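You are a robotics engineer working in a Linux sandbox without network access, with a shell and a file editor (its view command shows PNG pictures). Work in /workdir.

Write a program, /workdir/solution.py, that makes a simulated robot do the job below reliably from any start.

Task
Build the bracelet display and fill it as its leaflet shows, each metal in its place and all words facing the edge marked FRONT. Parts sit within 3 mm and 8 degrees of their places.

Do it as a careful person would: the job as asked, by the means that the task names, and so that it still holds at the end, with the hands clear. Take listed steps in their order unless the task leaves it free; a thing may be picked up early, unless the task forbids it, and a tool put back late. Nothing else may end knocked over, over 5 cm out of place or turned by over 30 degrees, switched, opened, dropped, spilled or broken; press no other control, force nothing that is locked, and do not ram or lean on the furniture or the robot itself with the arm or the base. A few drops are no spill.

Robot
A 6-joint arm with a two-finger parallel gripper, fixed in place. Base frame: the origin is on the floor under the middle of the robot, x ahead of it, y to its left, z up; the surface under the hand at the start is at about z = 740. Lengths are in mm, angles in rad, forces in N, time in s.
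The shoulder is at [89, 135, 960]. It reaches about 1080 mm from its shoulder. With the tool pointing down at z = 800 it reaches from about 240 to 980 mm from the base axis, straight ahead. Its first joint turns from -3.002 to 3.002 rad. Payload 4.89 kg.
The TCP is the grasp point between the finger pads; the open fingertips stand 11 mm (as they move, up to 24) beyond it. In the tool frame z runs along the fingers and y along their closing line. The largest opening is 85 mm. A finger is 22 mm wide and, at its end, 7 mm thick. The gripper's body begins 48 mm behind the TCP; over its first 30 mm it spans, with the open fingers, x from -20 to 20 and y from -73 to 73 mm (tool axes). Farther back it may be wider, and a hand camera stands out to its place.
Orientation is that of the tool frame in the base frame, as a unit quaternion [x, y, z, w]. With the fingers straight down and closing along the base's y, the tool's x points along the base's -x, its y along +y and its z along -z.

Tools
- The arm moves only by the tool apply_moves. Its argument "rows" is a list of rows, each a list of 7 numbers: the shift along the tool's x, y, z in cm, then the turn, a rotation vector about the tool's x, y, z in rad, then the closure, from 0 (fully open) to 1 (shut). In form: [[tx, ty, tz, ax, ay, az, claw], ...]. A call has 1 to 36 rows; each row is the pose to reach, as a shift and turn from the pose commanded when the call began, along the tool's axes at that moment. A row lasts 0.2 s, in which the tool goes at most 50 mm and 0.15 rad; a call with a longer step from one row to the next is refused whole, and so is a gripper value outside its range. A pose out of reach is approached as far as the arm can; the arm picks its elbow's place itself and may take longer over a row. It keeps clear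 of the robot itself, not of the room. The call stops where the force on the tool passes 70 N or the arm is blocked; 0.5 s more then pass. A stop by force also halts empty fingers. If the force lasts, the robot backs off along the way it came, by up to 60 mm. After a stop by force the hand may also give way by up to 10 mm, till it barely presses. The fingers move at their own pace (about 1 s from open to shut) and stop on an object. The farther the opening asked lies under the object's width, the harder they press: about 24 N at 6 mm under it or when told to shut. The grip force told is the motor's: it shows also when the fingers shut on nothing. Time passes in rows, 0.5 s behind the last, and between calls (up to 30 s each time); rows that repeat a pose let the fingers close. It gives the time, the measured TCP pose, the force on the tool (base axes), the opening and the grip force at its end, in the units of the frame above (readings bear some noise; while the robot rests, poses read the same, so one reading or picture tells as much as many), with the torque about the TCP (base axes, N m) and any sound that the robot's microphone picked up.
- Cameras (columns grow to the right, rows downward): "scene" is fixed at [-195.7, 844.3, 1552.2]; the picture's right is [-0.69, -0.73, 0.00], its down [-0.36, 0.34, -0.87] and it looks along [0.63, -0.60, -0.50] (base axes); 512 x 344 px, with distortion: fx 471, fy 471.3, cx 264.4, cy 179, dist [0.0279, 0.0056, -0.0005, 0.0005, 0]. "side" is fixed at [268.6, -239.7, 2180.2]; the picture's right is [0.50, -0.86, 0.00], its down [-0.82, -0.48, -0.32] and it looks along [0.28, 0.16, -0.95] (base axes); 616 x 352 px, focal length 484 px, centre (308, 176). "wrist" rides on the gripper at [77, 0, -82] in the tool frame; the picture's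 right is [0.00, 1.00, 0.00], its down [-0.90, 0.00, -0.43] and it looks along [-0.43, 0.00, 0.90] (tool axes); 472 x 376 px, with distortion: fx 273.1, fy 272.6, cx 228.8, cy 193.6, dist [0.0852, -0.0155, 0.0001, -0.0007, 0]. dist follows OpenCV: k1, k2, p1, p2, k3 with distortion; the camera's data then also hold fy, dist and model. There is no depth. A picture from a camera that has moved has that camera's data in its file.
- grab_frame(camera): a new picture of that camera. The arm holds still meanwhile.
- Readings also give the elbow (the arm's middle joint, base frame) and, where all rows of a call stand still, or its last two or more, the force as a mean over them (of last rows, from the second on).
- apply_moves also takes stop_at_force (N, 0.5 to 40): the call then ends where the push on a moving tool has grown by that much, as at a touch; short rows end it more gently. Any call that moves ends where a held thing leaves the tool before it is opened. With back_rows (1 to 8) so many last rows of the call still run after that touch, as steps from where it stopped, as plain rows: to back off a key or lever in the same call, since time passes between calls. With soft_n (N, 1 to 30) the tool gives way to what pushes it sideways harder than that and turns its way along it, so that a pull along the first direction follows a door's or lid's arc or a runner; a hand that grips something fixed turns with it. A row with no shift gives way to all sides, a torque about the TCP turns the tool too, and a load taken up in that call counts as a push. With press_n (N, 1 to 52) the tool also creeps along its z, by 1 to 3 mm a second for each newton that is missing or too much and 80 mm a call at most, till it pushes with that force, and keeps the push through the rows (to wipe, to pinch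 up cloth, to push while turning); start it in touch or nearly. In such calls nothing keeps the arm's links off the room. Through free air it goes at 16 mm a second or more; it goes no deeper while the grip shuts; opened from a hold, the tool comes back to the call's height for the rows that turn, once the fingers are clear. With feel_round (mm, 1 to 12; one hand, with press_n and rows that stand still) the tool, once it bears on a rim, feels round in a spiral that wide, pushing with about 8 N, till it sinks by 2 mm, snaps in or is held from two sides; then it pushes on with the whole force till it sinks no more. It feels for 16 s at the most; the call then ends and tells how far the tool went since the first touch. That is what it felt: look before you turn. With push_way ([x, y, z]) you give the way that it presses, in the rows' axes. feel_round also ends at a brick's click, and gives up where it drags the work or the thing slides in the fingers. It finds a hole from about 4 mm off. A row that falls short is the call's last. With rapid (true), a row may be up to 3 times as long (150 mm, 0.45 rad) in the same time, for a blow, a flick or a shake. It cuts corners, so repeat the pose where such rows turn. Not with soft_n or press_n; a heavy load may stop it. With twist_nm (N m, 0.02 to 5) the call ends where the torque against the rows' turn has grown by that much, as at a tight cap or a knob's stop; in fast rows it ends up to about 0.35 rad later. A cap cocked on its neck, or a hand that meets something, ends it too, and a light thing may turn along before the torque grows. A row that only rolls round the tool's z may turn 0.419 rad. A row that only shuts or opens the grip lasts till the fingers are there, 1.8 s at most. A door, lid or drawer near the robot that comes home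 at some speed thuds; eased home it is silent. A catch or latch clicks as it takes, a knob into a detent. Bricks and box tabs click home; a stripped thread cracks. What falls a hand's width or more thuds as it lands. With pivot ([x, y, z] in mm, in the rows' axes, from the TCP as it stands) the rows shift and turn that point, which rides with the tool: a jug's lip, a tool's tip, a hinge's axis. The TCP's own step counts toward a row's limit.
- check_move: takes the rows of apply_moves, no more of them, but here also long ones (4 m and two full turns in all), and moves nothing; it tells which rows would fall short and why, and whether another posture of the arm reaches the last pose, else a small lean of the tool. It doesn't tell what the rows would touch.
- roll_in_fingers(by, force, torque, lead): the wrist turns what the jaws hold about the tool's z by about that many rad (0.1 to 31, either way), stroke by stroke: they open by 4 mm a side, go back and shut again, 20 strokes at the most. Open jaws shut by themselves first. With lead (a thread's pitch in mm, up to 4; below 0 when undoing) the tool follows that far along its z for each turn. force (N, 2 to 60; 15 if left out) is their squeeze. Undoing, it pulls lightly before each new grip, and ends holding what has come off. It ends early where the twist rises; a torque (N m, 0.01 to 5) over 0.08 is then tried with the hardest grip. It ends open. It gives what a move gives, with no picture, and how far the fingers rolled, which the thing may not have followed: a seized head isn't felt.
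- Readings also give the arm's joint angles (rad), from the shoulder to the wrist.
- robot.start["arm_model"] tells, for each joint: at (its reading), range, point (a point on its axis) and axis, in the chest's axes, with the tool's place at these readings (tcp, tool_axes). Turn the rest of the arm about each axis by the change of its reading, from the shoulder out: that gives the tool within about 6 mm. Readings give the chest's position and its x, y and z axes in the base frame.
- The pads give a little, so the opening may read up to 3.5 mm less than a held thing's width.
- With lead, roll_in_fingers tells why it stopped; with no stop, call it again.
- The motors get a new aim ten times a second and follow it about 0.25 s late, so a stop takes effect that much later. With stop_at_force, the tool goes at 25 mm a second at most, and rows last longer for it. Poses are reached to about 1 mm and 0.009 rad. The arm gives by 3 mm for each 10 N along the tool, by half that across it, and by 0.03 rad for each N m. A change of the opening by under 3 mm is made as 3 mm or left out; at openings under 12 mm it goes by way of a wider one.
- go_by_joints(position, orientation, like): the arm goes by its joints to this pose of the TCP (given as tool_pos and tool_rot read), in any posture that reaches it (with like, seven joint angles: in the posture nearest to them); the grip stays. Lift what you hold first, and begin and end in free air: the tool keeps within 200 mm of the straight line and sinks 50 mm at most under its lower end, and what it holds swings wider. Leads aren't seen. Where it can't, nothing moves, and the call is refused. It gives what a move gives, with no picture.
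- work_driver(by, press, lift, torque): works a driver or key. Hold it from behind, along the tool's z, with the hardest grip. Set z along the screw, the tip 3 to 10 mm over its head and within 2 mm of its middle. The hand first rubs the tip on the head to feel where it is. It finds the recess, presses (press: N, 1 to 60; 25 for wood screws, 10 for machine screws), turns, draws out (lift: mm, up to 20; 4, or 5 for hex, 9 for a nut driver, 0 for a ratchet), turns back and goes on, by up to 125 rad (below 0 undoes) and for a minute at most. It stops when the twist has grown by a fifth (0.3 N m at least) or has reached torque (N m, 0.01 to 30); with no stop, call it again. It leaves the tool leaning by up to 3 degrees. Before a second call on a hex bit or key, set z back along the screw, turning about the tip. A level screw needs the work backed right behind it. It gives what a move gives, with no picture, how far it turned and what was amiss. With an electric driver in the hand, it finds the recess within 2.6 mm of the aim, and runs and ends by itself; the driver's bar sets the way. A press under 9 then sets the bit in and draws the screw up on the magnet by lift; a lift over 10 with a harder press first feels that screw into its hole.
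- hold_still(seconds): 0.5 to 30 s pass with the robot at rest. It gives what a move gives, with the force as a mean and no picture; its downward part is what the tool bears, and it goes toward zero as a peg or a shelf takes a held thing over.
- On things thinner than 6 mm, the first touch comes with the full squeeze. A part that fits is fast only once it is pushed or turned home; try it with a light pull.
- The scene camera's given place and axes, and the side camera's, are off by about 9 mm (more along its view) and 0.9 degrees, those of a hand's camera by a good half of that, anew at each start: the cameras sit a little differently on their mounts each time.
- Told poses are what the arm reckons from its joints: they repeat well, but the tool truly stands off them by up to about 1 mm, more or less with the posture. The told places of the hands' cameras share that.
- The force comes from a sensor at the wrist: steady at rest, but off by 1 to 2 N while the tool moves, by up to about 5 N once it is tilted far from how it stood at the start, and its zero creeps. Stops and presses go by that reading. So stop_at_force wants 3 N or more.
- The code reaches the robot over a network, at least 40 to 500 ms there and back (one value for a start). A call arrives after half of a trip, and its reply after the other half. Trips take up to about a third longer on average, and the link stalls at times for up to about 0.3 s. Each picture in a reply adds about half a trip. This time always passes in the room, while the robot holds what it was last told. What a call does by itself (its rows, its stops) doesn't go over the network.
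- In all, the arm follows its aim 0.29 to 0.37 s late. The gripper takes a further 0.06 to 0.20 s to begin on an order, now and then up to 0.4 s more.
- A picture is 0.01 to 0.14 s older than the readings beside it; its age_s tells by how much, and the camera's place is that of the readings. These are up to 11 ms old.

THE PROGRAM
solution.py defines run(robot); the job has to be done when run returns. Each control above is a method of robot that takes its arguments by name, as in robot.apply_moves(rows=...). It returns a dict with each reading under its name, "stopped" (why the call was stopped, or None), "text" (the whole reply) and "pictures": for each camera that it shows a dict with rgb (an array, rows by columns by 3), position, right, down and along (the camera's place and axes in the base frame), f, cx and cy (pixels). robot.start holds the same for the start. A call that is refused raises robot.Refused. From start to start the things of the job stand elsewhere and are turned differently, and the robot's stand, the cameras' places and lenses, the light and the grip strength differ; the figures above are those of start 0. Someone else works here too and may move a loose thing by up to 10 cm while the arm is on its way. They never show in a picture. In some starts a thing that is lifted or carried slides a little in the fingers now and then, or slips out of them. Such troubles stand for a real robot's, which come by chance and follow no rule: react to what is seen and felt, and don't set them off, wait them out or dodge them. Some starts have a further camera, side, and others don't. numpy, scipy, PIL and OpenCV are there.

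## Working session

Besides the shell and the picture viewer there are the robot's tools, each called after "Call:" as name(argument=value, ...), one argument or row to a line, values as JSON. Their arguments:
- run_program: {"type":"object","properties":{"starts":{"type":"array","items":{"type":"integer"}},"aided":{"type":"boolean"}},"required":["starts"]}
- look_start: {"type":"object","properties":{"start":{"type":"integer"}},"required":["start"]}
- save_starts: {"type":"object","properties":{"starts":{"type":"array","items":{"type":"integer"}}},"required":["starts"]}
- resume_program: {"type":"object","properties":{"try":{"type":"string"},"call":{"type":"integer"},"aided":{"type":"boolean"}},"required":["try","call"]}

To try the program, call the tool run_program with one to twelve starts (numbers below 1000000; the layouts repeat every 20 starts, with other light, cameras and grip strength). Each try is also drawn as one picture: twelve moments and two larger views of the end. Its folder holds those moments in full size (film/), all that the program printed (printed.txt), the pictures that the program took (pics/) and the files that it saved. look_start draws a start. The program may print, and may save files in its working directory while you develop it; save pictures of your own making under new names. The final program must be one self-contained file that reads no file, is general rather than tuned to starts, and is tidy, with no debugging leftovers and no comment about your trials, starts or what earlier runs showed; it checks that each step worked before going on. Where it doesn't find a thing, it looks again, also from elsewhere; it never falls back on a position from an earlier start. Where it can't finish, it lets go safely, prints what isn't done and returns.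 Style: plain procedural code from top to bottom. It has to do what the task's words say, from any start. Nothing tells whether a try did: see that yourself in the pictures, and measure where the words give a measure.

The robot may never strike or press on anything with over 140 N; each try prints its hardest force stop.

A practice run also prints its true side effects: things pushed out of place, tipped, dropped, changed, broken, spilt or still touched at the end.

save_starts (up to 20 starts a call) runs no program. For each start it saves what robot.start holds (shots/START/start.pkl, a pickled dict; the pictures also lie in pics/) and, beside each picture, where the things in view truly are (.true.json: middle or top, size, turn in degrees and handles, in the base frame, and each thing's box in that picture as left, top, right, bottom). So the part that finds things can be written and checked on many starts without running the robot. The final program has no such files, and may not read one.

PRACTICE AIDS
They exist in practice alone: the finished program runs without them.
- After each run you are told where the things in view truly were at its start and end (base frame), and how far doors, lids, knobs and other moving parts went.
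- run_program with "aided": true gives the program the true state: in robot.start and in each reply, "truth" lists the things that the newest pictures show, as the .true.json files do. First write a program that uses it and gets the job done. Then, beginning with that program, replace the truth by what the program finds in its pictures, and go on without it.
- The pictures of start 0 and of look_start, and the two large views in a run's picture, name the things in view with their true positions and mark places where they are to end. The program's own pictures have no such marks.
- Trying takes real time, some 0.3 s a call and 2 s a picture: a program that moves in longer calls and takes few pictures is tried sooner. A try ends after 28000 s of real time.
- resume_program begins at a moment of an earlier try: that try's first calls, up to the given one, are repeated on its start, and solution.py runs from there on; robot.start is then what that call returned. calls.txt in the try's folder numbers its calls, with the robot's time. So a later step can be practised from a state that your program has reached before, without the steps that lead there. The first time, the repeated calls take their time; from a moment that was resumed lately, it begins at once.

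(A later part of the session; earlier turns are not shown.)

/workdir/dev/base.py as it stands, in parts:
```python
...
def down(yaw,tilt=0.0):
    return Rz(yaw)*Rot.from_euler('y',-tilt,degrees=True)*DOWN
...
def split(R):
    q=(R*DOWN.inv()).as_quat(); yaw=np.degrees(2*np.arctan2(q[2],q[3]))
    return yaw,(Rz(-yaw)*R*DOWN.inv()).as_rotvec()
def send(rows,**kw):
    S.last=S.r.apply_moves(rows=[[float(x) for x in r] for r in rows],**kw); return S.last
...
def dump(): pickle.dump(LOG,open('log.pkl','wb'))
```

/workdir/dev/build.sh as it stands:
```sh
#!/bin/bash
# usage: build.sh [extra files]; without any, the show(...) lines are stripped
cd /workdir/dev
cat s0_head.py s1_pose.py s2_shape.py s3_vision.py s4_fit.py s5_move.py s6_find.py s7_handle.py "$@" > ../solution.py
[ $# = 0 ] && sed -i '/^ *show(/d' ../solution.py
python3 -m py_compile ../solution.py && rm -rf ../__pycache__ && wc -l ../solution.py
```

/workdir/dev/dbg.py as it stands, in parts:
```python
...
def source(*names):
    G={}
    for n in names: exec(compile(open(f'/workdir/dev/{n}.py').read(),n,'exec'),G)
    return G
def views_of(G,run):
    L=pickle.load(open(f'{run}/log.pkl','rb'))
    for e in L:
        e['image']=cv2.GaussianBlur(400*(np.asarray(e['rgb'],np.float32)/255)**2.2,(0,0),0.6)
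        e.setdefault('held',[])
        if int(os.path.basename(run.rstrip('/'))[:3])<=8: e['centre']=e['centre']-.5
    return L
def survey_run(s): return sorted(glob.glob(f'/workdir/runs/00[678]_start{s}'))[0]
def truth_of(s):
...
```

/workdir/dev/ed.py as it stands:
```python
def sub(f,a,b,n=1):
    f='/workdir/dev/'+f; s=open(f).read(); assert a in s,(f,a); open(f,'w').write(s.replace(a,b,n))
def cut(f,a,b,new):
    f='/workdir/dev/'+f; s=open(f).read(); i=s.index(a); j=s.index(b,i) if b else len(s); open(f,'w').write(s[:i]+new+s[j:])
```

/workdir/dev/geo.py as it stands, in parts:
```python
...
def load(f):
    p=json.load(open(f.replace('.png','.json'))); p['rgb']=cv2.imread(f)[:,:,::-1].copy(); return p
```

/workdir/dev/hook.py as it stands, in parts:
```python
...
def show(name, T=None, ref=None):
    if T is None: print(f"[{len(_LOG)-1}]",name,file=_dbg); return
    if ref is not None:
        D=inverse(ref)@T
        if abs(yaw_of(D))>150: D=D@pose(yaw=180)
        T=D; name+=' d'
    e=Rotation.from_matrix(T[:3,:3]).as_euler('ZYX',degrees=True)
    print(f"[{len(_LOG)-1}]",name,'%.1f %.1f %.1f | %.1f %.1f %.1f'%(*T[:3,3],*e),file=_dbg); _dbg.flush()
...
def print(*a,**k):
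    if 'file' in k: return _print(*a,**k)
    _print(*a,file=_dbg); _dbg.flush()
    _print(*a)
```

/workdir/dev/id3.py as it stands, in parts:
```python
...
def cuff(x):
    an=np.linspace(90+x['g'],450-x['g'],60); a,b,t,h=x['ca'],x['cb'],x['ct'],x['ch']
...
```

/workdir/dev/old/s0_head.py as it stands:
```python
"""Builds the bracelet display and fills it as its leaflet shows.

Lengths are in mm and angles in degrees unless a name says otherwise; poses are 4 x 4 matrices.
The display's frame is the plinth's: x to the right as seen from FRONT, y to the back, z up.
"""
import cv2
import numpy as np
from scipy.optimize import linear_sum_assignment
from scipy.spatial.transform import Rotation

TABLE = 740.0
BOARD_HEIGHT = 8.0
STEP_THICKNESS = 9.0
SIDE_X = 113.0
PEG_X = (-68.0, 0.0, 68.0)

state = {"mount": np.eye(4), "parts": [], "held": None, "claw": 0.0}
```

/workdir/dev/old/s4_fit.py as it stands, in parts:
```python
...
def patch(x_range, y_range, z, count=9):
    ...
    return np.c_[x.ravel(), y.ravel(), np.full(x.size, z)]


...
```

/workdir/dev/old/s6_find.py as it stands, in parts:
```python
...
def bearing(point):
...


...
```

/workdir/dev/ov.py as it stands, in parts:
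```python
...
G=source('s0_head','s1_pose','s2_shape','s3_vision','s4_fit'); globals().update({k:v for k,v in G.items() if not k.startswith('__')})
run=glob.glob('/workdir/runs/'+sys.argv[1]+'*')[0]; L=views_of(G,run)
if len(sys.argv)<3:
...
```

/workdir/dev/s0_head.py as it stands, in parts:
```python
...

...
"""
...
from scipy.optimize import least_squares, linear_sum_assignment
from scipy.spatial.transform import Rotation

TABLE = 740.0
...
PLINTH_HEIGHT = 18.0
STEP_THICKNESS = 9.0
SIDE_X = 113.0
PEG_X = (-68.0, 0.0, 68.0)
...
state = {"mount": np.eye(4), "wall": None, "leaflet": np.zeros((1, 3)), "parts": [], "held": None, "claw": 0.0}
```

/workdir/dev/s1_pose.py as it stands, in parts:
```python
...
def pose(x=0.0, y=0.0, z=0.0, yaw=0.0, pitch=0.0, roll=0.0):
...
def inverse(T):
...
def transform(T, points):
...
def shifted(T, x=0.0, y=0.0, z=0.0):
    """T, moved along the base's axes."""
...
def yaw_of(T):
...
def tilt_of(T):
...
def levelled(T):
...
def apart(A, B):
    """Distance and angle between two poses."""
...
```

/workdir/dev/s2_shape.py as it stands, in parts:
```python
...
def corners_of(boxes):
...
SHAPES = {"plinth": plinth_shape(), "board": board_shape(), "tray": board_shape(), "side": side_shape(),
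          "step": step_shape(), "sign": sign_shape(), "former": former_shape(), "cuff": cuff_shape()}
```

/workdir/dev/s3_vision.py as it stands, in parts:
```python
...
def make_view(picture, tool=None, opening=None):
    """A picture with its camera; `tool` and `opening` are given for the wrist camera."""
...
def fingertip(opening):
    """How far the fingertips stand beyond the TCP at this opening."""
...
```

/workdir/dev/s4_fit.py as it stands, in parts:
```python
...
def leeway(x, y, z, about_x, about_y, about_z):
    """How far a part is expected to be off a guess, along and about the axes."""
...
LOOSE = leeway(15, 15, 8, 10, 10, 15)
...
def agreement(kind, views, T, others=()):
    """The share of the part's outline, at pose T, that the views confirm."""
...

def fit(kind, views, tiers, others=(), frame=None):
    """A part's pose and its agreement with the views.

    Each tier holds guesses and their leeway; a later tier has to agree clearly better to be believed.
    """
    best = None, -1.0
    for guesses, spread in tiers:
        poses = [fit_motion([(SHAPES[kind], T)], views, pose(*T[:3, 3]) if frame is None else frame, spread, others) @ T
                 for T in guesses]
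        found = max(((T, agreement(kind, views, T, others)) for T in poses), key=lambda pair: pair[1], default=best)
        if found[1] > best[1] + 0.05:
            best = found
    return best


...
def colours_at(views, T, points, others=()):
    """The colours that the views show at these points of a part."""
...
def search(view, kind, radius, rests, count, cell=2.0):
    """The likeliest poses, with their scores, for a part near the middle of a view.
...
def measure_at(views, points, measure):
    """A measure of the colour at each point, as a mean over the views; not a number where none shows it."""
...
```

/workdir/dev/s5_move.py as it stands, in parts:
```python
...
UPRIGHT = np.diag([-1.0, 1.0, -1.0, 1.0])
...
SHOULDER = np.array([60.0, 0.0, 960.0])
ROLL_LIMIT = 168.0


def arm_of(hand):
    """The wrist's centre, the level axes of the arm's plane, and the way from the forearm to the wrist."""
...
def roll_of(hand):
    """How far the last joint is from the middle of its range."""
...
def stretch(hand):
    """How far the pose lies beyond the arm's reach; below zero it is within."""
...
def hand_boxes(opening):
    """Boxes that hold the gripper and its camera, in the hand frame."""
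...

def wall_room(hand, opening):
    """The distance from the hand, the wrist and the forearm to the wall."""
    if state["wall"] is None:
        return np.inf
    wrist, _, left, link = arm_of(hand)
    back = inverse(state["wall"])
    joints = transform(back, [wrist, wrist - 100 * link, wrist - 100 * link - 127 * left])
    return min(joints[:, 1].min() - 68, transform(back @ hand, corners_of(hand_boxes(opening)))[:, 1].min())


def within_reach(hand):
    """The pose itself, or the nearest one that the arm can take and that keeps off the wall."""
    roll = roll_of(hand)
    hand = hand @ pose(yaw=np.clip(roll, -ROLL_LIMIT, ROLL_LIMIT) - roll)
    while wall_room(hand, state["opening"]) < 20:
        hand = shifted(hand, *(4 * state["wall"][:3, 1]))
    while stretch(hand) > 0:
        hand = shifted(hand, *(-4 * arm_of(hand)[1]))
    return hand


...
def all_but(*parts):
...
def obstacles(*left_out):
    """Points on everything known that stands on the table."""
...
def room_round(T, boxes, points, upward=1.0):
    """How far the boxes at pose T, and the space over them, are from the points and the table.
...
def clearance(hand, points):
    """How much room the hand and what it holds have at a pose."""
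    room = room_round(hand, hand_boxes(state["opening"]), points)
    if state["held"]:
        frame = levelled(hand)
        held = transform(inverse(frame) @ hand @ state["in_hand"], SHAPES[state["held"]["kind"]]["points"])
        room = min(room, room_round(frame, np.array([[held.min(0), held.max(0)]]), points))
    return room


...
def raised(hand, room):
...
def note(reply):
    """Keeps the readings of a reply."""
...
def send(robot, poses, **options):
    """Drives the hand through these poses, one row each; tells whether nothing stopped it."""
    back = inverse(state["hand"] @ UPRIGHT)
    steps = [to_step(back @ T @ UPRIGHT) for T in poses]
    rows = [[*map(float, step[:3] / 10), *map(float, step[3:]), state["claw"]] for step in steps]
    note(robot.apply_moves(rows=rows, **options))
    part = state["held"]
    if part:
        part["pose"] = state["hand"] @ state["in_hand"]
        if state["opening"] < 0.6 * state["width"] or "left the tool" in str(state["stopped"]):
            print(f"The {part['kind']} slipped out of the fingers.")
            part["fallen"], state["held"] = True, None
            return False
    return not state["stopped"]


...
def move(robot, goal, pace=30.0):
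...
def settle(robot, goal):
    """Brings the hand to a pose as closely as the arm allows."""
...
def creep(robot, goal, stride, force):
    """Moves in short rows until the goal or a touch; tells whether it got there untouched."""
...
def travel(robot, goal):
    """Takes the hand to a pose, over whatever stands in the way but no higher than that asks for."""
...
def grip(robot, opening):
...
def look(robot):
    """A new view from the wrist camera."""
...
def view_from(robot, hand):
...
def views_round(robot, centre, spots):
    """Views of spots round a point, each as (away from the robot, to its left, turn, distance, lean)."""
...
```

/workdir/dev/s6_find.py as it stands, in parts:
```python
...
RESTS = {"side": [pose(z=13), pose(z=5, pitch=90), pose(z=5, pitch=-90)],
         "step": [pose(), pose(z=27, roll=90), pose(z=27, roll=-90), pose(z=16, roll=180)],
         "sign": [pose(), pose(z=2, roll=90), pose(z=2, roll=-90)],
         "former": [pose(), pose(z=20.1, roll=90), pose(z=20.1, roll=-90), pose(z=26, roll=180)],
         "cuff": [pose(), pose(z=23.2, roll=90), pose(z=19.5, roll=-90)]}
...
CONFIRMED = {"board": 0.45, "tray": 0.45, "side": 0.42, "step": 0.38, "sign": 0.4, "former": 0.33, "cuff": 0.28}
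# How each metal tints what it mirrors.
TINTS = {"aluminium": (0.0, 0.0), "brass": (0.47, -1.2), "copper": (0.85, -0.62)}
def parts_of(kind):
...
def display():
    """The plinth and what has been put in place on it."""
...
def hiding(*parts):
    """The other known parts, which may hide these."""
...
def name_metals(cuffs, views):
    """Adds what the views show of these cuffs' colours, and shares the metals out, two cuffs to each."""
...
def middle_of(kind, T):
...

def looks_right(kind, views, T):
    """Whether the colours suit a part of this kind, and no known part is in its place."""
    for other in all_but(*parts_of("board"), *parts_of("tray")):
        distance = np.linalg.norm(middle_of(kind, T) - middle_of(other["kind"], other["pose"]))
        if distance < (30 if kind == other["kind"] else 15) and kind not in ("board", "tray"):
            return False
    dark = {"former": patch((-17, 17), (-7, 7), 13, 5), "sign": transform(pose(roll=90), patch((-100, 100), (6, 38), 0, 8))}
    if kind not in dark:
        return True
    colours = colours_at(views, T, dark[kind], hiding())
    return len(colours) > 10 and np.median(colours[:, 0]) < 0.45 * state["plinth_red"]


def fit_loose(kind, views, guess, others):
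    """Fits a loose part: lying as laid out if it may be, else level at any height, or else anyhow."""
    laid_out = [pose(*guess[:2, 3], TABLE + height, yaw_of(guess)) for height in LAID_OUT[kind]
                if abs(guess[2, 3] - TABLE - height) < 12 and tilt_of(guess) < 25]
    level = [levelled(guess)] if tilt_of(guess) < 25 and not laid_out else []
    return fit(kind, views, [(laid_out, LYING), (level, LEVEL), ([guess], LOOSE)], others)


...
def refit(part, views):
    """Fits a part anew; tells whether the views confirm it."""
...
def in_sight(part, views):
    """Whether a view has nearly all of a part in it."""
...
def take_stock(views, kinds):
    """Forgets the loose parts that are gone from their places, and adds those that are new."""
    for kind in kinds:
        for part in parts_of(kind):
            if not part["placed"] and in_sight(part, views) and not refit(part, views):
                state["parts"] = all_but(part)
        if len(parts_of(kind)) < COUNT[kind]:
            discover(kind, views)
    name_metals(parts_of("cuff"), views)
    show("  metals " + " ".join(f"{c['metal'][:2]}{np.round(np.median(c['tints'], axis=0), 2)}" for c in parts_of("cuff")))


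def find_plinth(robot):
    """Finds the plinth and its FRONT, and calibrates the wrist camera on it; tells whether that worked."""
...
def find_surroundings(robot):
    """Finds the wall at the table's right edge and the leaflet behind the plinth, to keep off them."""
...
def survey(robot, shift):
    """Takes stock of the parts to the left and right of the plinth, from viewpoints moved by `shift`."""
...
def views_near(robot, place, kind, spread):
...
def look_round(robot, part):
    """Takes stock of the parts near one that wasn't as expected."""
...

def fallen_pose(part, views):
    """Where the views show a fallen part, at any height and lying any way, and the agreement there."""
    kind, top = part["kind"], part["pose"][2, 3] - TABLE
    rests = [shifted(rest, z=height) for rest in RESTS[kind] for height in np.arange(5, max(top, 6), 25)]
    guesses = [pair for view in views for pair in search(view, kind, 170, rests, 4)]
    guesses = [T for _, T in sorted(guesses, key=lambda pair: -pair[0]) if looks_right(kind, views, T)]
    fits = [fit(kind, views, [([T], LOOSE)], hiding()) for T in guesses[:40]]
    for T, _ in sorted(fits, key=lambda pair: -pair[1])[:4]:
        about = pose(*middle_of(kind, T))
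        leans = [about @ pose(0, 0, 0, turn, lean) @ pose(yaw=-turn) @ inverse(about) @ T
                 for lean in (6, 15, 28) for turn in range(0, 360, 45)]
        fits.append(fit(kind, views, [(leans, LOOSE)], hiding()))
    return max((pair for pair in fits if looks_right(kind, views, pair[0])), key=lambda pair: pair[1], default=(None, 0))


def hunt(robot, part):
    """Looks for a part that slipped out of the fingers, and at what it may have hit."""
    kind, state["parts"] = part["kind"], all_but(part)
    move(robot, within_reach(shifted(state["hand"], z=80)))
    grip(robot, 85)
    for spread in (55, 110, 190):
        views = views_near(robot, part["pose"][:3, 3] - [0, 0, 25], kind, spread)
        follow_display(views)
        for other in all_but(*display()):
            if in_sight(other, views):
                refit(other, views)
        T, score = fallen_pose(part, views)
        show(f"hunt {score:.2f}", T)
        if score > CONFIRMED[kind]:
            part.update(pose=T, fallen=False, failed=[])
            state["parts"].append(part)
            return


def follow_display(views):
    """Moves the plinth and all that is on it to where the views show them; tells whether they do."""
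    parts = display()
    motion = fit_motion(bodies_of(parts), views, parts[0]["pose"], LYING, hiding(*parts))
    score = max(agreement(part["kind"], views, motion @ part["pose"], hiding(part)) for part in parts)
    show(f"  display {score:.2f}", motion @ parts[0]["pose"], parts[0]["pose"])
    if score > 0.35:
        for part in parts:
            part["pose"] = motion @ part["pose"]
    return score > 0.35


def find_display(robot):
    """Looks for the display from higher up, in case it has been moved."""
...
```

```bash
cd /workdir/dev; mkdir -p old/ctx4; cp s*.py old/ctx4/; cat > e1.py <<'E'
from ed import *
# ---- fit margin
sub('s4_fit.py','def fit(kind, views, tiers, others=(), frame=None):','def fit(kind, views, tiers, others=(), frame=None, margin=0.05):')
sub('s4_fit.py','a later tier has to agree clearly better to be believed','a later tier has to agree better by the margin to be believed')
sub('s4_fit.py','if found[1] > best[1] + 0.05:','if found[1] > best[1] + margin:')
# ---- arm
cut('s5_move.py','def wall_room(','def within_reach','''def joints_of(hand):
    """The middles of the wrist's housings and of the forearm's end."""
    wrist, _, left, link = arm_of(hand)
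    return np.array([wrist, wrist - 100 * link, wrist - 100 * link - 127 * left])


def arm_room(hand, points):
    """The distance from the wrist and the forearm to these points and to the table."""
    joints = joints_of(hand)
    return min(cdist(joints, points).min(), joints[:, 2].min() - TABLE) - JOINT_RADIUS


def wall_room(hand, opening):
    """The distance from the hand, the wrist and the forearm to the wall."""
    if state["wall"] is None:
        return np.inf
    back = inverse(state["wall"])
    return min(transform(back, joints_of(hand))[:, 1].min() - JOINT_RADIUS,
               transform(back @ hand, corners_of(hand_boxes(opening)))[:, 1].min())


''')
sub('s5_move.py','ROLL_LIMIT = 168.0\n','ROLL_LIMIT = 168.0\nJOINT_RADIUS = 68.0\n')
sub('s0_head.py','from scipy.spatial.transform','from scipy.spatial.distance import cdist\nfrom scipy.spatial.transform')
sub('s5_move.py','''    room = room_round(hand, hand_boxes(state["opening"]), points)
''','''    room = min(room_round(hand, hand_boxes(state["opening"]), points), arm_room(hand, points))
''')
sub('s5_move.py','''    note(robot.apply_moves(rows=rows, **options))
''','''    try:
        note(robot.apply_moves(rows=rows, **options))
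    except robot.Refused as refusal:
        print(f"A move was refused: {refusal}")
        state["stopped"] = None
        return False
''')
# ---- finding
cut('s6_find.py','def looks_right(','def fit_loose','''def intrusion(kind, T):
    """How deep a part at this pose would reach into the table or into a known part."""
    points = transform(T, SHAPES[kind]["points"])
    depths = [TABLE - points[:, 2].min()]
    for shape, other in hiding():
        local = transform(inverse(other), points)[:, None]
        depths.append(np.minimum(local - shape["boxes"][:, 0], shape["boxes"][:, 1] - local).min(-1).max(initial=0))
    return max(depths)


def looks_right(kind, views, T):
    """Whether no known part is in the way of a part at this pose, and the colours there suit its kind."""
    if kind in ("board", "tray"):
        return True
    for other in all_but(*parts_of("board"), *parts_of("tray")):
        distance = np.linalg.norm(middle_of(kind, T) - middle_of(other["kind"], other["pose"]))
        if distance < (30 if kind == other["kind"] else 15):
            return False
    if kind not in SHADES:
        return True
    points, darkest, lightest = SHADES[kind]
    colours = colours_at(views, T, points, hiding())
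    return len(colours) > 10 and darkest <= np.median(colours[:, 0]) / state["plinth_red"] < lightest


''')
sub('s6_find.py','# How each metal','''# Points inside each kind of part, and how bright it may look there, compared with the plinth.
SHADES = {"former": (patch((-17, 17), (-7, 7), 13, 5), 0, 0.45),
          "sign": (transform(pose(roll=90), patch((-100, 100), (6, 38), 0, 8)), 0, 0.45),
          "step": (patch((-100, 100), (-18, 18), 4.5, 9), 0.15, 2.2),
          "side": (transform(pose(pitch=-90), patch((5, 55), (0, 80), 0, 8)), 1.0, np.inf)}
# How each metal''')
cut('s6_find.py','def fallen_pose(','def follow_display','''def fallen_pose(part, views):
    """Where the views show a fallen part, at any height and lying any way, and the agreement there."""
    kind, start = part["kind"], part["pose"]
    heights = np.arange(5, max(start[2, 3] - TABLE, 6), 25)
    rests = [shifted(rest, z=height) for rest in RESTS[kind] for height in heights]
    found = sorted((pair for view in views for pair in search(view, kind, 170, rests, 4)), key=lambda pair: -pair[0])
    guesses = [T for _, T in found if looks_right(kind, views, T)][:40]
    guesses += [shifted(start, z=-drop) for drop in np.arange(0, start[2, 3] - TABLE + 6, 6)]

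    def plausible(fits):
        fits = [(T, score) for T, score in fits if intrusion(kind, T) < 3.5 and looks_right(kind, views, T)]
        return sorted(fits, key=lambda pair: np.linalg.norm(pair[0][:2, 3] - start[:2, 3]) / 2000 - pair[1])
    fits = [fit(kind, views, [([T], LOOSE)], hiding()) for T in guesses]
    for T, _ in plausible(fits)[:4]:
        about = pose(*middle_of(kind, T))
        leans = [about @ pose(0, 0, 0, turn, lean) @ pose(yaw=-turn) @ inverse(about) @ T
                 for lean in (6, 15, 28) for turn in range(0, 360, 45)]
        fits += [fit(kind, views, [([guess], LOOSE)], hiding()) for guess in leans]
    return next(iter(plausible(fits)), (None, 0))


def hunt(robot, part):
    """Looks for a part that has fallen, and at what it may have hit."""
    kind, state["parts"] = part["kind"], all_but(part)
    move(robot, within_reach(shifted(state["hand"], z=80)))
    grip(robot, 85)
    for spread in (55, 110, 190):
        views = views_near(robot, part["pose"][:3, 3] - [0, 0, 25], kind, spread)
        follow_display(views)
        for other in all_but(*display()):
            if in_sight(other, views):
                refit(other, views)
        T, score = fallen_pose(part, views)
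        show(f"hunt {score:.2f}", T)
        if score > CONFIRMED[kind] - 0.04:
            part.update(pose=T, fallen=False, failed=[])
            state["parts"].append(part)
            break
    return views


''')
sub('s6_find.py','''    if score > 0.35:
        for part in parts:
            part["pose"] = motion @ part["pose"]
    return score > 0.35''','''    if score > 0.25:
        for part in parts:
            part["pose"] = motion @ part["pose"]
    return score > 0.25''')
sub('s6_find.py','''            if not part["placed"] and in_sight(part, views) and not refit(part, views):
                state["parts"] = all_but(part)
''','''            if not part["placed"] and in_sight(part, views) and not refit(part, views):
                if part["handled"]:
                    part["fallen"] = True
                else:
                    state["parts"] = all_but(part)
''')
E
python3 e1.py
cat > s7_handle.py <<'E'


# ---------------------------------------------------------------- choosing a grasp

def grasps(holds, depths):
    """Hand poses in a part's frame, leaning every way about the closing line.

    A hold tells where the pads meet the part, the hand's turn, the width there and a cost;
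    a depth tells how far the fingertips reach past that point, and a cost.
    """
    return [{"hand": pose(*point, yaw, pitch) @ pose(z=fingertip(width) - depth), "width": width, "cost": cost + more}
            for point, yaw, width, cost in holds for depth, more in depths for pitch in np.arange(-180, 180, 7.5)]


def oval_holds(a, b, z, slants):
    """Holds across an oval, for slants from its short axis with their costs."""
    return [((0, 0, z), turn + side * slant, 2 * np.hypot(a * np.sin(np.radians(slant)), b * np.cos(np.radians(slant))), cost)
            for slant, cost in slants for side in ((1, -1) if slant % 90 else (1,)) for turn in (0, 180)]


GRASPS = {
    "side": grasps([((0, 22, 53), 90, 10, 0), ((0, 22, 53), -90, 10, 5)], ((17, 0), (9, 1.5)))
    + grasps([((0, 74.5, 88), yaw, 26, 8) for yaw in (0, 180)], ((4, 0), (-2.5, 0.5), (-5.5, 1), (-9, 3))),
    "step": grasps([((x, 0, 4.5), yaw, 54, abs(x) / 12) for x in (0, -34, 34, -68, 68) for yaw in (0, 180)],
                   ((11, 0), (3.5, 1.5), (1.5, 3))),
    "sign": grasps([((0, 0, 33), yaw, 4, 0) for yaw in (0, 180)], ((19, 0), (7, 1.5))),
    "former": grasps(oval_holds(27.4, 20.1, 13, ((0, 0), (30, 2.5), (55, 4), (90, 3))), ((10, 0), (4, 1), (-3, 3))),
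    "cuff": grasps(oval_holds(30.7, 23.2, 7.5, ((60, 0), (54, 0.75), (48, 1.5), (72, 0), (90, 0))),
                   ((5, 0), (2, 1.5), (-1.5, 3), (-5, 5)))}


def room_at(hand, width, points):
    """The room that the hand has round a grasp; far below zero where the arm can't take the pose."""
    over = hand @ pose(z=35)
    if (abs(roll_of(hand)) > ROLL_LIMIT - 5 or tilt_of(hand) > 62 or max(stretch(hand), stretch(over)) > -3
            or np.hypot(*(arm_of(over)[0] - SHOULDER)[:2]) < 290):
        return -100.0
    return min(room_round(hand, hand_boxes(width + 7), points, 3.0), arm_room(hand, points) - 6,
               wall_room(hand, width) - 6, wall_room(over, width) - 6)


def steadied(T):
    """A part's pose without a tilt that is too small to be measured."""
    return levelled(T) if tilt_of(T) < 3.5 else T


def best_grasp(part, targets, at=None):
    """The best grasp both for picking a part, where it is or at another pose, and for placing it at one of the targets.

    It comes with that target and with a merit, which is under -100 where the hand has no room.
    """
    T, points = steadied(part["pose"] if at is None else at), obstacles(part)
    options, best, aloft = [], {"merit": -999.0, "room": -100.0}, pose(z=2 * TABLE)
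    for grasp in GRASPS[part["kind"]]:
        lean = tilt_of(T @ grasp["hand"])
        if lean < 62:
            failures = sum(np.allclose(grasp["hand"][:3, :3], other[:3, :3], atol=0.2) for other in part["failed"])
            options += [(grasp["cost"] + 3 * failures + lean / 12 + tilt_of(target @ grasp["hand"]) / 5, grasp, target)
                        for target in targets if tilt_of(target @ grasp["hand"]) < 62]
    for cost, grasp, target in sorted(options, key=lambda option: option[0]):
        if 5 - cost <= best["merit"]:
            break
        hand, width = grasp["hand"], grasp["width"]
        if room_round(aloft @ hand, hand_boxes(width + 7), transform(aloft, SHAPES[part["kind"]]["points"])) < 1:
            continue
        room = room_at(T @ hand, width, points)
        room = min(room, room_at(target @ hand, width, points) + 1) if room > -100 else room
        merit = min(room, 5) - 100 * (room < 0.7) - cost
        if merit > best["merit"]:
            best = {**grasp, "target": target, "merit": merit, "room": room}
    return best


# ---------------------------------------------------------------- picking

# How far a part goes down from first meeting its carrier until it is home.
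ENTRY = {"side": 13, "step": 8, "sign": 18, "former": 7, "cuff": 26}
# How a held part may have moved, in the hand's frame: hardly, by sliding, or by sliding and tipping.
FIRM = leeway(0.05, 0.5, 0.05, 0.05, 0.05, 0.3)
SLID = leeway(3, 0.5, 4, 0.05, 0.05, 0.3)
TIPPED = leeway(3, 0.5, 4, 0.1, 6, 0.3)
# By how much a slip has to agree better to be believed. The camera sees the held sign edge-on, which shows none.
DOUBT = {"side": 0.1, "step": 0.12, "sign": 1.0, "former": 0.05, "cuff": 0.05}


def sight(robot, hand, kind, height):
    """Two views from the sides of the place under a hand pose, with the hand turned as it is there."""
    near = {"side": -10, "step": -50, "sign": -50}.get(kind, 35)
    return [view_from(robot, raised(hand @ pose(x, y, height), 15)) for x, y in ((near, -45), (75, 40))]


def hover_height(kind, grasp):
    """How far the hand has to go back from a grasp to have its fingertips clear of the part."""
    points = transform(inverse(grasp["hand"]), SHAPES[kind]["points"])
    return points[np.abs(points[:, 0]) < 25, 2].max() + fingertip(grasp["width"]) + 12


def check_hold(robot):
    """Looks how the held part sits in the fingers now, compared with how it was gripped."""
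    view, kind, gripped = look(robot), state["held"]["kind"], state["gripped"]
    view.update(told=inverse(state["hand"]) @ view["told"], tool=UPRIGHT, held=[])
    oval = leeway(0, 0, 0, 2, 0, 4) * (kind in ("former", "cuff"))
    shifts = [pose(x, 0, z) @ gripped for x, z in ((0, 4), (0, 0), (0, -4), (0, -9), (0, -14), (0, -19), (4, 0), (-4, 0))]
    pads = pose(z=10 - fingertip(state["opening"]))
    tips = [pads @ pose(z=z, pitch=pitch) @ inverse(pads) @ gripped for z in (0, -6) for pitch in (-24, -14, -6, 0, 6, 14, 24)]
    tiers = [([gripped], FIRM + oval), (shifts, SLID + oval), ([state["in_hand"], *tips], TIPPED + oval)]
    state["in_hand"], score = fit(kind, [view], tiers, (), pads, DOUBT[kind])
    show(f"  hold {score:.2f} {state['opening']}", inverse(pads) @ state["in_hand"] @ inverse(gripped) @ pads)


def lift(robot, part, width):
    """Lifts the part that the fingers have shut on; tells whether it stays in the hand."""
    gripped = inverse(state["hand"]) @ part["pose"]
    state.update(held=part, gripped=gripped, in_hand=gripped, width=width)
    part["handled"] = True
    check_hold(robot)
    state["gripped"] = state["in_hand"]
    creep(robot, shifted(state["hand"], z=28 + ENTRY[part["kind"]] * (part["kind"] in ("side", "sign"))), 2.5, 20)
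    if state["held"]:
        check_hold(robot)
    return state["held"] is part


def pick(robot, part, targets):
    """Takes a part in a way that suits one of these targets and lifts it; tells whether it is in the hand."""
    kind, metal, grasp = part["kind"], part["metal"], best_grasp(part, targets)
    views = sight(robot, steadied(part["pose"]) @ grasp["hand"], kind, hover_height(kind, grasp) + 10)
    if not refit(part, views):
        return False
    if kind == "cuff":
        name_metals([part], views)
    grasp = best_grasp(part, targets)
    show(f"  grasp merit {grasp['merit']:.1f} room {grasp['room']:.1f} w {grasp.get('width', 0):.0f}", grasp.get("hand"))
    if part["metal"] != metal or grasp["room"] < 0:
        return False
    width, hover = grasp["width"], hover_height(kind, grasp)
    grip(robot, width + (14 if width < 30 else 8))
    views.append(view_from(robot, steadied(part["pose"]) @ grasp["hand"] @ pose(z=hover)))
    if agreement(kind, views[-1:], part["pose"], hiding(part)) < 0.15 or not refit(part, views):
        return False
    hand = steadied(part["pose"]) @ grasp["hand"]
    if settle(robot, hand @ pose(z=hover - 8)) and creep(robot, hand, 2.5, 5):
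        grip(robot, 0)
        if abs(state["opening"] - width) < 1.3:
            return lift(robot, part, width)
    show(f"  missed: opening {state['opening']} for {width:.1f}, {state['stopped']}", state["hand"], hand)
    part["failed"].append(grasp["hand"])
    grip(robot, max(state["opening"], width + 10))
    move(robot, hand @ pose(z=hover), 10)
    return False


# ---------------------------------------------------------------- placing

# Offsets along and across the hand at which a part is tried again where it lands on a rim.
PROBES = [(0, 0), (1.2, 0), (-1.2, 0), (0, 1.1), (0, -1.1), (2.4, 0), (-2.4, 0), (0, 2.2), (0, -2.2), (0, 0)]


def alike(kind, T):
    """The poses that are the same to look at for a part of this kind."""
    return [T, T @ pose(yaw=180)] if kind in ("step", "former") else [T]


def seats_of(job):
    """Where a part may go, by where the parts that carry it really are."""
    plinth = display()[0]["pose"]
    seat, carriers = levelled(plinth) @ job["place"], [other["part"] for other in job["on"]]
    if len(carriers) == 2:
        left, right = (transform(part["pose"], job["place"][:3, 3] - [0, 0, PLINTH_HEIGHT]) for part in carriers)
        seat = pose(*(left + right) / 2, bearing(right - left))
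    elif carriers:
        T = min(alike(carriers[0]["kind"], levelled(carriers[0]["pose"])), key=lambda T: apart(T, plinth)[1])
        seat = T @ inverse(job["on"][0]["place"]) @ job["place"]
    return alike(job["kind"], shifted(seat, z=plinth[2, 3] + job["place"][2, 3] - seat[2, 3]))


def sight_seat(robot, job, hand):
    """Measures the display and a job's carriers, with the hand turned as it will be there."""
    views = sight(robot, hand, job["kind"], ENTRY[job["kind"]] + 25)
    if not follow_display(views) and find_display(robot):
        return
    for carrier in job["on"]:
        if in_sight(carrier["part"], views):
            refit(carrier["part"], views)


def best_target(targets):
    """The target that suits the way the part is held, and the room that the hand has there."""
    points = obstacles()
    hands = [target @ inverse(state["in_hand"]) for target in targets]
    rooms = [room_at(hand, state["width"], points) for hand in hands]
    best = np.argmax([min(room, 5) - abs(roll_of(hand)) / 500 - tilt_of(hand) / 20 for room, hand in zip(rooms, hands)])
    return targets[best], rooms[best]


def touch_down(robot, aim, entry, depth):
    """Feels the way down to a hand pose, and up to `depth` beyond it; tells whether the part met something."""
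    if not settle(robot, shifted(aim, z=entry + 22)):
        return False
    if creep(robot, shifted(aim, z=entry + 4), 2.0, 4) and settle(robot, shifted(aim, z=entry + 4)):
        creep(robot, shifted(aim, z=-depth), 1.0, 4)
    return bool(state["held"] and state["stopped"])


def lower(robot, target, entry, offsets, rims):
    """Lowers the held part onto a target, trying these offsets while it lands on a rim; tells whether it is down.

    It is down where the touch comes as low as the grip suggests, just where the picture of the hold
    suggests, or well below an earlier touch. `rims` collects the heights of those.
    """
    for x, y in offsets:
        if not state["held"] or not travel(robot, shifted(target, z=entry + 22) @ inverse(state["in_hand"])):
            return False
        check_hold(robot)
        hand = target @ inverse(state["in_hand"])
        if room_at(hand, state["width"], obstacles()) < -1:
            return False
        slide = (hand @ state["gripped"])[2, 3] - target[2, 3]
        aim = shifted(hand, *levelled(hand)[:3, :3] @ [x, y, 0])
        touched = touch_down(robot, aim, entry, 8 + max(slide, 0))
        show(f"  down {x} {y} {touched} slide {slide:.1f}", state["hand"], hand)
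        height, allowed = state["hand"][2, 3] - hand[2, 3], max(entry / 2, 3.5)
        if touched and (height + slide < allowed or abs(height) < 2.5 or state["hand"][2, 3] < max(rims) - 0.7 * entry - 1):
            return True
        rims.append(state["hand"][2, 3] if touched else 0)
        if state["held"]:
            move(robot, shifted(aim, z=entry + 22), 8)
    return False


def insert(robot, job):
    """Brings the held part into its place; tells whether it went home."""
    rims = [0]
    for offsets in ([(0, 0), (0, 0)], PROBES):
        target, room = best_target(seats_of(job))
        if room < -1:
            return False
        if offsets is PROBES:
            sight_seat(robot, job, shifted(target, z=15) @ inverse(state["in_hand"]))
        if lower(robot, best_target(seats_of(job))[0], ENTRY[job["kind"]], offsets, rims):
            return True
        if not state["held"]:
            return False
    return False


def release(robot):
    """Lets go and draws the hand back."""
    state["held"] = None
    grip(robot, state["opening"] + 8)
    move(robot, state["hand"] @ pose(z=45), 8)


def free_spot(robot, length, width):
    """The middle of a bare patch of the table between the display and the robot, with room round it."""
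    frame = state["table"] @ pose(-220, yaw=90)
    views, points = views_round(robot, frame[:3, 3], [(0, 0, 0, 380, 0)]), obstacles()
    ground = patch((-length / 2, length / 2), (-width / 2, width / 2), 0, 10)
    box = np.array([[[-length / 2, -width / 2, -99], [length / 2, width / 2, 0]]])

    def merit(T):
        bare = np.nan_to_num(measure_at(views, transform(T, ground), bareness)) > 0.3
        return bare.mean() + room_round(shifted(T, z=60), box, points, 9) / 200
    return max((frame @ pose(*place) for place in patch((-200, 200), (-60, 60), 0, 20)), key=merit)


def resting_places(robot, part):
    """Poses in which to put a part down meanwhile: upright ones, and lying ones from which it can be set upright."""
    kind = part["kind"]
    if kind == "sign":
        return [part["home"]], []
    spot = free_spot(robot, *{"side": (230, 190), "step": (300, 100)}.get(kind, (110, 100)))
    turns = (0, 180) if kind == "step" else range(0, 360, 45)
    upright, lying = ([spot @ pose(yaw=turn) @ shifted(rest, *-middle_of(kind, rest)[:2]) for turn in turns for rest in rests]
                      for rests in (RESTS[kind][:1], RESTS[kind][1:3]))
    return upright, [T for T in lying if best_grasp(part, upright, T)["merit"] > -100]


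def put_down(robot, places):
    """Puts the held part down in the first of the lists of poses that the hand has room for, or else as it is."""
    entry = 16 if state["held"]["kind"] == "sign" else 0
    for targets in filter(None, places):
        target, room = best_target(targets)
        if room > -1 and lower(robot, target, entry, PROBES if entry else PROBES[:2], [0]):
            break
        if not state["held"]:
            return
    else:
        travel(robot, raised(shifted(state["hand"], *(places[0][0][:2, 3] - state["hand"][:2, 3])), 25))
        for _ in range(5):
            if not creep(robot, shifted(state["hand"], z=-60), 2.0, 4):
                break
    if state["held"]:
        release(robot)


# ---------------------------------------------------------------- the job

def leaflet():
    """The leaflet's steps in their order: each part's kind, metal and place, and the steps that carry it."""
    def job(name, kind, place, on=(), metal=None):
        return {"name": name, "kind": kind, "place": place, "on": on, "metal": metal, "part": None, "attempts": 0}
    sides = [job(f"{name} side", "side", pose(x, 0, PLINTH_HEIGHT)) for name, x in (("left", -SIDE_X), ("right", SIDE_X))]
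    steps = [job(f"{name} step", "step", pose(0, y, z), sides) for name, y, z in (("lower", -57.5, 44), ("upper", 22.5, 80))]
    formers = [job(f"{name} former of the {step['name']}", "former", step["place"] @ pose(x, 0, STEP_THICKNESS), [step])
               for step in steps for name, x in zip(("left", "middle", "right"), PEG_X)]
    cuffs = [job(f"{metal} cuff on the {former['name']}", "cuff", former["place"], [former], metal)
             for former, metal in zip(formers, ("aluminium", "brass", "copper", "copper", "aluminium", "brass"))]
    cuffs.sort(key=lambda cuff: cuff["metal"])
    return [*sides, *steps, *formers, *cuffs, job("sign", "sign", pose(0, 74.6, 115), sides)]


def is_done(job):
    return job["part"] is not None


def sits_within(job, part, distance, angle):
    """Whether a part is this near to a job's place."""
    kind, T = job["kind"], part["pose"]
    return any(np.linalg.norm(middle_of(kind, T) - middle_of(kind, place)) < distance and apart(T, place)[1] < angle
               for place in alike(kind, levelled(display()[0]["pose"]) @ job["place"]))


def next_part(job):
    """The loose part to take for a job: one that has been moved before, else the one that is easiest to take."""
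    parts = [part for part in parts_of(job["kind"]) if not part["placed"] and part["metal"] == job["metal"]]
    return max(parts, key=lambda part: (part["handled"], best_grasp(part, seats_of(job))["merit"]), default=None)


def turn_over(robot, part):
    """Moves a part that can't go into its place directly to where it can be taken better."""
    places = resting_places(robot, part)
    for i, targets in enumerate(places):
        if best_grasp(part, targets)["merit"] > -100:
            if pick(robot, part, targets):
                put_down(robot, places[i:])
            return


def judge(robot, job, part, hand):
    """Looks closely how a part sits, and ticks the job off if it sits well."""
    views = sight(robot, hand, job["kind"], 50)
    follow_display(views)
    part["placed"] = True
    limits = (2.2, 5.5) if job["attempts"] < 4 else (3, 8)
    part["placed"] = refit(part, views) and sits_within(job, part, *limits)
    job["part"] = part if part["placed"] else None
    show(f"  placed {part['placed']}", part["pose"], display()[0]["pose"] @ job["place"])


def place_part(robot, job, part):
    """Picks a part, puts it in its place and looks how it sits."""
    grasp = best_grasp(part, seats_of(job))
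    if "hand" in grasp and sits_within(job, part, 4, 10):
        judge(robot, job, part, grasp["target"] @ grasp["hand"])
    if is_done(job):
        return
    if grasp["merit"] < -100:
        turn_over(robot, part)
        return
    sight_seat(robot, job, grasp["target"] @ grasp["hand"])
    if best_grasp(part, seats_of(job))["merit"] < -100 or not pick(robot, part, seats_of(job)):
        return
    if insert(robot, job):
        hand = state["hand"]
        release(robot)
        judge(robot, job, part, hand)
    elif state["held"]:
        put_down(robot, resting_places(robot, part))


def review(jobs, views):
    """Takes back the steps whose parts aren't in their places any more; a part that carries others is in its place."""
    for job in reversed(jobs):
        carries = any(is_done(other) and any(job is carrier for carrier in other["on"]) for other in jobs)
        part = job["part"]
        if part and not carries and in_sight(part, views):
            if not (refit(part, views) and sits_within(job, part, 3, 8)):
                part["placed"], job["part"] = False, None
            show(f"  final {job['name']} {part['placed']}", part["pose"], display()[0]["pose"] @ job["place"])


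def work_on(robot, job):
    """Makes one attempt at a step of the leaflet."""
    job["attempts"] += 1
    part = next_part(job)
    if part is None:
        survey(robot, [(0, 0), (-80, 60), (60, 30)][job["attempts"] % 3])
        job["attempts"] += 1
        return
    show(f"== {job['name']}", part["pose"])
    place_part(robot, job, part)
    if not is_done(job) and not part["fallen"]:
        grip(robot, 85)
        look_round(robot, part)


def inspect(robot, jobs):
    """Looks over the whole display."""
    grip(robot, 85)
    views = views_round(robot, display()[0]["pose"][:3, 3] + [0, 0, 50], [
        (0, -60, 0, 240, 0), (-60, 0, 0, 230, 15), (0, 60, 0, 240, 0), (40, 0, 0, 270, 0)])
    follow_display(views)
    review(jobs, views)


def build(robot, jobs):
    """Works through the leaflet in its order, going back to any step that has come undone."""
    while True:
        fallen = [part for part in state["parts"] if part["fallen"]]
        for part in fallen:
            hunt(robot, part)
        if fallen or all(map(is_done, jobs)):
            inspect(robot, jobs)
        job = next((job for job in jobs if not is_done(job)), None)
        if job is None or job["attempts"] >= 12:
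            return
        work_on(robot, job)


def run(robot):
    note(robot.start)
    first = make_view(robot.start["pictures"]["wrist"])
    state["tool_in_camera"] = inverse(first["told"]) @ state["hand"] @ UPRIGHT
    jobs = leaflet()
    if find_plinth(robot):
        find_surroundings(robot)
        survey(robot, (0, 0))
        build(robot, jobs)
    missing = [job["name"] for job in jobs if not is_done(job)]
    print("Not done: " + "; ".join(missing) if missing else "The display is built and filled.")
E
python3 - <<'E'
from ed import *
sub('s6_find.py','''            state["parts"].append(part)
            break
    return views
''','''            state["parts"].append(part)
            return
''')
E
ls -la ../runs/*/log.pkl | awk '{print $5,$9}' | head -70; head -20 ../runs/015_start2/calls.txt
```

```text
10129031 ../runs/005_start0/log.pkl
5359968 ../runs/006_start1/log.pkl
5359968 ../runs/007_start0/log.pkl
5359968 ../runs/007_start10/log.pkl
5359968 ../runs/007_start2/log.pkl
5359968 ../runs/007_start3/log.pkl
5359968 ../runs/007_start4/log.pkl
5359968 ../runs/007_start5/log.pkl
5359968 ../runs/007_start6/log.pkl
5359968 ../runs/007_start7/log.pkl
5359968 ../runs/007_start8/log.pkl
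5359968 ../runs/007_start9/log.pkl
5359968 ../runs/008_start11/log.pkl
5359968 ../runs/008_start12/log.pkl
5359968 ../runs/008_start13/log.pkl
5359968 ../runs/008_start14/log.pkl
5359968 ../runs/008_start15/log.pkl
5359968 ../runs/008_start16/log.pkl
5359968 ../runs/008_start17/log.pkl
5359968 ../runs/008_start18/log.pkl
5359968 ../runs/008_start19/log.pkl
32090738 ../runs/009_start3/log.pkl
16625329 ../runs/010_start3/log.pkl
29458228 ../runs/012_start2/log.pkl
5337202 ../runs/013_start0/log.pkl
5337202 ../runs/013_start1/log.pkl
5337202 ../runs/013_start2/log.pkl
5337202 ../runs/013_start3/log.pkl
5337202 ../runs/013_start4/log.pkl
5337202 ../runs/013_start5/log.pkl
5337202 ../runs/013_start6/log.pkl
5337202 ../runs/013_start7/log.pkl
5337202 ../runs/013_start8/log.pkl
5337202 ../runs/013_start9/log.pkl
5337202 ../runs/014_start10/log.pkl
5337202 ../runs/014_start11/log.pkl
5337202 ../runs/014_start12/log.pkl
5337202 ../runs/014_start13/log.pkl
5337202 ../runs/014_start14/log.pkl
5337202 ../runs/014_start15/log.pkl
5337202 ../runs/014_start16/log.pkl
5337202 ../runs/014_start17/log.pkl
5337202 ../runs/014_start18/log.pkl
5337202 ../runs/014_start19/log.pkl
1 0.2 s grab_frame
2 1.9 s apply_moves
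3 4.5 s apply_moves
4 5.6 s apply_moves
5 5.8 s grab_frame
6 7.5 s apply_moves
7 9.8 s apply_moves
8 10.9 s apply_moves
9 11.2 s grab_frame
10 12.4 s apply_moves
11 14.7 s apply_moves
12 15.8 s apply_moves
13 16.1 s grab_frame
14 17.3 s apply_moves
15 23.5 s apply_moves
16 24.6 s apply_moves
17 24.8 s grab_frame
18 26.1 s apply_moves
19 32.2 s apply_moves
20 33.3 s apply_moves
```

```bash
cd /workdir/dev; cat > hook.py <<'E'

# ---- dev hook
import pickle, time as _time, sys as _sys
_LOG=[]; _look=look; _run=run; _SN={}; _J=[None]; DROPS={}; RESUME=None
def _flush(last=False):
    k=(len(_LOG)-1)//50
    if _LOG and (last or len(_LOG)%50==0):
        pickle.dump(_LOG[50*k:],open(f'log{k:02d}.pkl','wb'))
        for i in range(50*k,len(_LOG)): _LOG[i]=None
def look(robot):
    v=_look(robot); e={k:x for k,x in v.items() if k not in ('image','held')}; e['rgb']=robot._pic['rgb']; e['truth']=robot._truth
    f=_sys._getframe(1); e['by']=f.f_code.co_name+'<'+f.f_back.f_code.co_name
    e['state']=pickle.loads(pickle.dumps(state)); e['n']=robot._n; _LOG.append(e)
    e['i']=len(_LOG)-1; _flush()
    return v
class _R:
    def __init__(s,r): s._r=r; s.start=r.start; s.Refused=r.Refused; s._n=0; s._truth=None; s._calls=open('trace.txt','w')
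    def __getattr__(s,n):
        def f(**k):
            o=getattr(s._r,n)(**k); s._n+=1
            if n=='grab_frame' and k['camera']=='wrist': s._pic=o['pictures'][k['camera']]; s._truth=o.get('truth'); print(s._n,'look',len(_LOG),file=s._calls)
            elif 'tool_pos' in o:
                fr=_sys._getframe(1); names=[]
                while fr and len(names)<4:
                    if fr.f_code.co_name not in ('<genexpr>','follow','send','_send','<listcomp>'): names.append(fr.f_code.co_name)
                    fr=fr.f_back
                print(s._n,'<'.join(names),len(k.get('rows',[])),k.get('stop_at_force',''),o['time'],o['tool_pos'],o['force'],o['grip_width'],o['finger_force'],(o['stopped'] or '')[:50],o.get('sound') or o.get('sounds') or '',file=s._calls)
                if o['stopped'] and 'as much as was asked' not in o['stopped']: show('STOP '+'<'.join(names)+' '+o['stopped'][:70])
            s._calls.flush()
            return o
        return f
_build=build; _work_on=work_on; _hunt=hunt; _travel=travel; _follow=follow
def build(robot,jobs): _J[0]=jobs; _build(robot,jobs)
def _snap(robot): _SN[robot._n]=pickle.dumps((state,_J[0])); show(f'snap {robot._n}')
def work_on(robot,job): _snap(robot); state['_job']=job['name']; _work_on(robot,job)
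def hunt(robot,part): _snap(robot); _hunt(robot,part); _truths(robot,part)
def _truths(robot,part):
    t=robot._truth; t=t.get('things',t) if isinstance(t,dict) else t
    key={'side':'side','step':'step','sign':'sign','former':'former','cuff':'wide cuff'}[part['kind']]
    c=[x for x in t or [] if isinstance(x,dict) and key in x.get('name','')]
    m=middle_of(part['kind'],part['pose'])
    if c:
        x=min(c,key=lambda x:np.linalg.norm(np.array(x.get('middle',x.get('top')))-m)); show(f"  truth near {np.round(m)}: "+str({k:v for k,v in x.items() if k not in ('box','name')})[:160])
def follow(robot,path,pace):
    n=[j['name'] for j in _J[0]].index(state['_job']) if '_job' in state else -1
    if state['held'] and DROPS.get(n) and len(path)>6:
        share=DROPS[n].pop(0); k=max(1,int(share*len(path))); _follow(robot,path[:k],pace)
        part=state['held']
        if not part: return False
        state['held']=None; state['claw']=float(np.clip(1-(state['opening']+10)/85.3,0,1))
        send(robot,[state['hand']]*4); part['fallen']=True; show(f'TEST drop {part["kind"]}',part['pose'])
        return False
    return _follow(robot,path,pace)
def run(robot):
    t=_time.process_time(); R=_R(robot)
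    try:
        if RESUME:
            st,jobs=pickle.loads(RESUME[1]); state.update(st); R._n=RESUME[0]; build(R,jobs); print('left',[j['name'] for j in jobs if not is_done(j)][:1])
        else: _run(R)
    finally:
        _flush(len(_LOG)%50>0); pickle.dump(_SN,open('snaps.pkl','wb')); pickle.dump(state,open('state.pkl','wb')); print('cpu',round(_time.process_time()-t))
_dbg=open('dbg.txt','w')
def show(name, T=None, ref=None):
    if T is None: print(f"[{len(_LOG)-1}]",name,file=_dbg); return
    if ref is not None:
        D=inverse(ref)@T
        if abs(yaw_of(D))>150: D=D@pose(yaw=180)
        T=D; name+=' d'
    e=Rotation.from_matrix(T[:3,:3]).as_euler('ZYX',degrees=True)
    print(f"[{len(_LOG)-1}]",name,'%.1f %.1f %.1f | %.1f %.1f %.1f'%(*T[:3,3],*e),file=_dbg); _dbg.flush()
_print=print
def print(*a,**k):
    if 'file' in k: return _print(*a,**k)
    _print(*a,file=_dbg); _dbg.flush()
    _print(*a[:1] if len(str(a))<150 else [str(a[0])[:120]],*a[1:])
E
cat > mk.py <<'E'
# mk.py [DROPS-literal] [run call] : dev build with forced drops and/or a resume snapshot
import sys,pickle,glob,subprocess
a=sys.argv[1:]; s=''
if a and a[0].startswith('{'): s+=f'DROPS={a.pop(0)}\n'
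if a: s+=f"RESUME=({a[1]},{pickle.load(open(glob.glob('/workdir/runs/'+a[0])[0]+'/snaps.pkl','rb'))[int(a[1])]!r})\n"
open('/workdir/dev/extra.py','w').write(s); subprocess.run(['/workdir/dev/build.sh','hook.py','extra.py'])
E
python3 - <<'E'
from ed import *
sub('dbg.py',"    L=pickle.load(open(f'{run}/log.pkl','rb'))\n    for e in L:\n","    L=sum((pickle.load(open(f,'rb')) for f in sorted(glob.glob(f'{run}/log*.pkl'))),[])\n    for e in L:\n        if only is not None and e['i'] not in only: continue\n")
sub('dbg.py',"def views_of(G,run):","def views_of(G,run,only=None):")
sub('ov.py',"L=views_of(G,run)","L=views_of(G,run,[int(a.split(':')[0]) for a in sys.argv[2].split(',')] if len(sys.argv)>2 else [])")
E
cat > rep.py <<'E'
# rep.py runs : short report of the debug logs
import sys,glob,re
for run in sum((sorted(glob.glob('/workdir/runs/'+r),key=lambda x:(x[:17],int(x.split('start')[1].split('_')[0]))) for r in sys.argv[1:]),[]):
    L=open(run+'/dbg.txt').read().splitlines(); o=[]; job=''; seen={}; F={}
    for l in L:
        t=l.split('] ',1)[-1].strip(); i=l.split(']')[0][1:] if l.startswith('[') else ''
        n=[float(x) for x in re.findall(r'-?\d+\.\d+',t)]
        if t.startswith('=='):
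            job=re.sub(r' -?\d.*','',t[3:]).replace(' of the','').replace(' on the','').replace(' step','').replace(' former',' f'); seen[job]=seen.get(job,0)+1
        elif t.startswith(('missed','hunt','The ','placed False','STOP','TEST','truth','A move')) and 'built' not in t: o.append(f'{i} {job}: {t[:130]}')
        elif t.startswith('down') and (abs(n[-4])>2.5 or 'False' in t): o.append(f'{i} {job}: {t[:80]}')
        elif t.startswith('hold') and (max(map(abs,n[-6:-3]))>2 or max(map(abs,n[-3:]))>4.5 or n[0]<.2): o.append(f'{i} {job}: {t}')
        elif t.startswith('final') and 'False' in t: o.append(f'{i} {t}')
        elif t.startswith('display') and (n[0]<.28 or max(map(abs,n[1:3]))>2): o.append(f'{i} {job}: {t}')
        if t.startswith('placed True'): F[job]=n
        if t.startswith('final') and 'True' in t: F[t.split('True')[0]]=n
    F=list(F.values())
    print(run[14:],L[-2][:40],L[-1],'| max mm %.1f deg %.1f'%(max([sum(x*x for x in f[:3])**.5 for f in F]+[0]),max([max(map(abs,f[3:])) for f in F]+[0])),'| retries',{k:v for k,v in seen.items() if v>1})
    for x in o[:int(__import__('os').environ.get('N',14))]: print('    ',x)
E
cat > t_shade.py <<'E'
from dbg import *
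G=source('s0_head','s1_pose','s2_shape','s3_vision','s4_fit','s5_move','s6_find','s7_handle'); globals().update({k:v for k,v in G.items() if not k.startswith('__')})
import time
for r in ['012_start2']:
    L=views_of(G,'/workdir/runs/'+r)
    st=L[20]['state']; state['mount']=st['mount']; pl=[p for p in st['parts'] if p['kind']=='plinth'][0]
    red=np.median(colours_at(L[:7],pl['pose'],patch((-90, 90), (-70, 70), PLINTH_HEIGHT, 20))[:,0])
    for e in L[14:]:
        o=[]
        for p in e['state']['parts']:
            if p['kind'] in SHADES and p is not e['state']['held'] and p['kind']!='former':
                c=colours_at([e],p['pose'],SHADES[p['kind']][0])
                if len(c)>30: o.append(f"{p['kind']} {np.median(c[:,0])/red:.2f}")
        print(e['i'],' '.join(o))
st=pickle.load(open('/workdir/runs/015_start2/state.pkl','rb')); state.update(st)
jobs=leaflet()
for p in parts_of('side'):
    t=time.time(); g=best_grasp(p,seats_of(jobs[0])); print(p['pose'][:3,3],tilt_of(p['pose']),g['merit'],g['room'],time.time()-t, 'hand' in g and (tilt_of(p['pose']@g['hand']),tilt_of(g['target']@g['hand'])))
E
python3 t_shade.py | awk 'NR%3==1 || NR>38'; python3 mk.py '{0:[0.95],1:[0.45],2:[0.8],3:[0.85],4:[0.75],6:[0.5],8:[0.9],10:[0.8],12:[0.9],14:[0.4]}'
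```

```text
14 
17 side 2.01 side 1.07 step 1.19 step 1.00 sign 0.15
20 
23 side 1.16
26 side 1.97 sign 0.11
29 
32 side 1.90
35 step 1.42
38 side 1.48 side 2.17
41 side 1.34 side 1.20
44 step 0.75 sign 0.12
47 side 1.67 side 1.92
50 side 2.12 side 2.21
52 
53 side 1.03 side 1.17
[ 692.53 -189.43  762.96] 86.96929084392568 -17.02087688721895 4.47656481161363 0.06469011306762695 (np.float64(41.969300385990984), np.float64(45.00000000000001))
1627 ../solution.py
```

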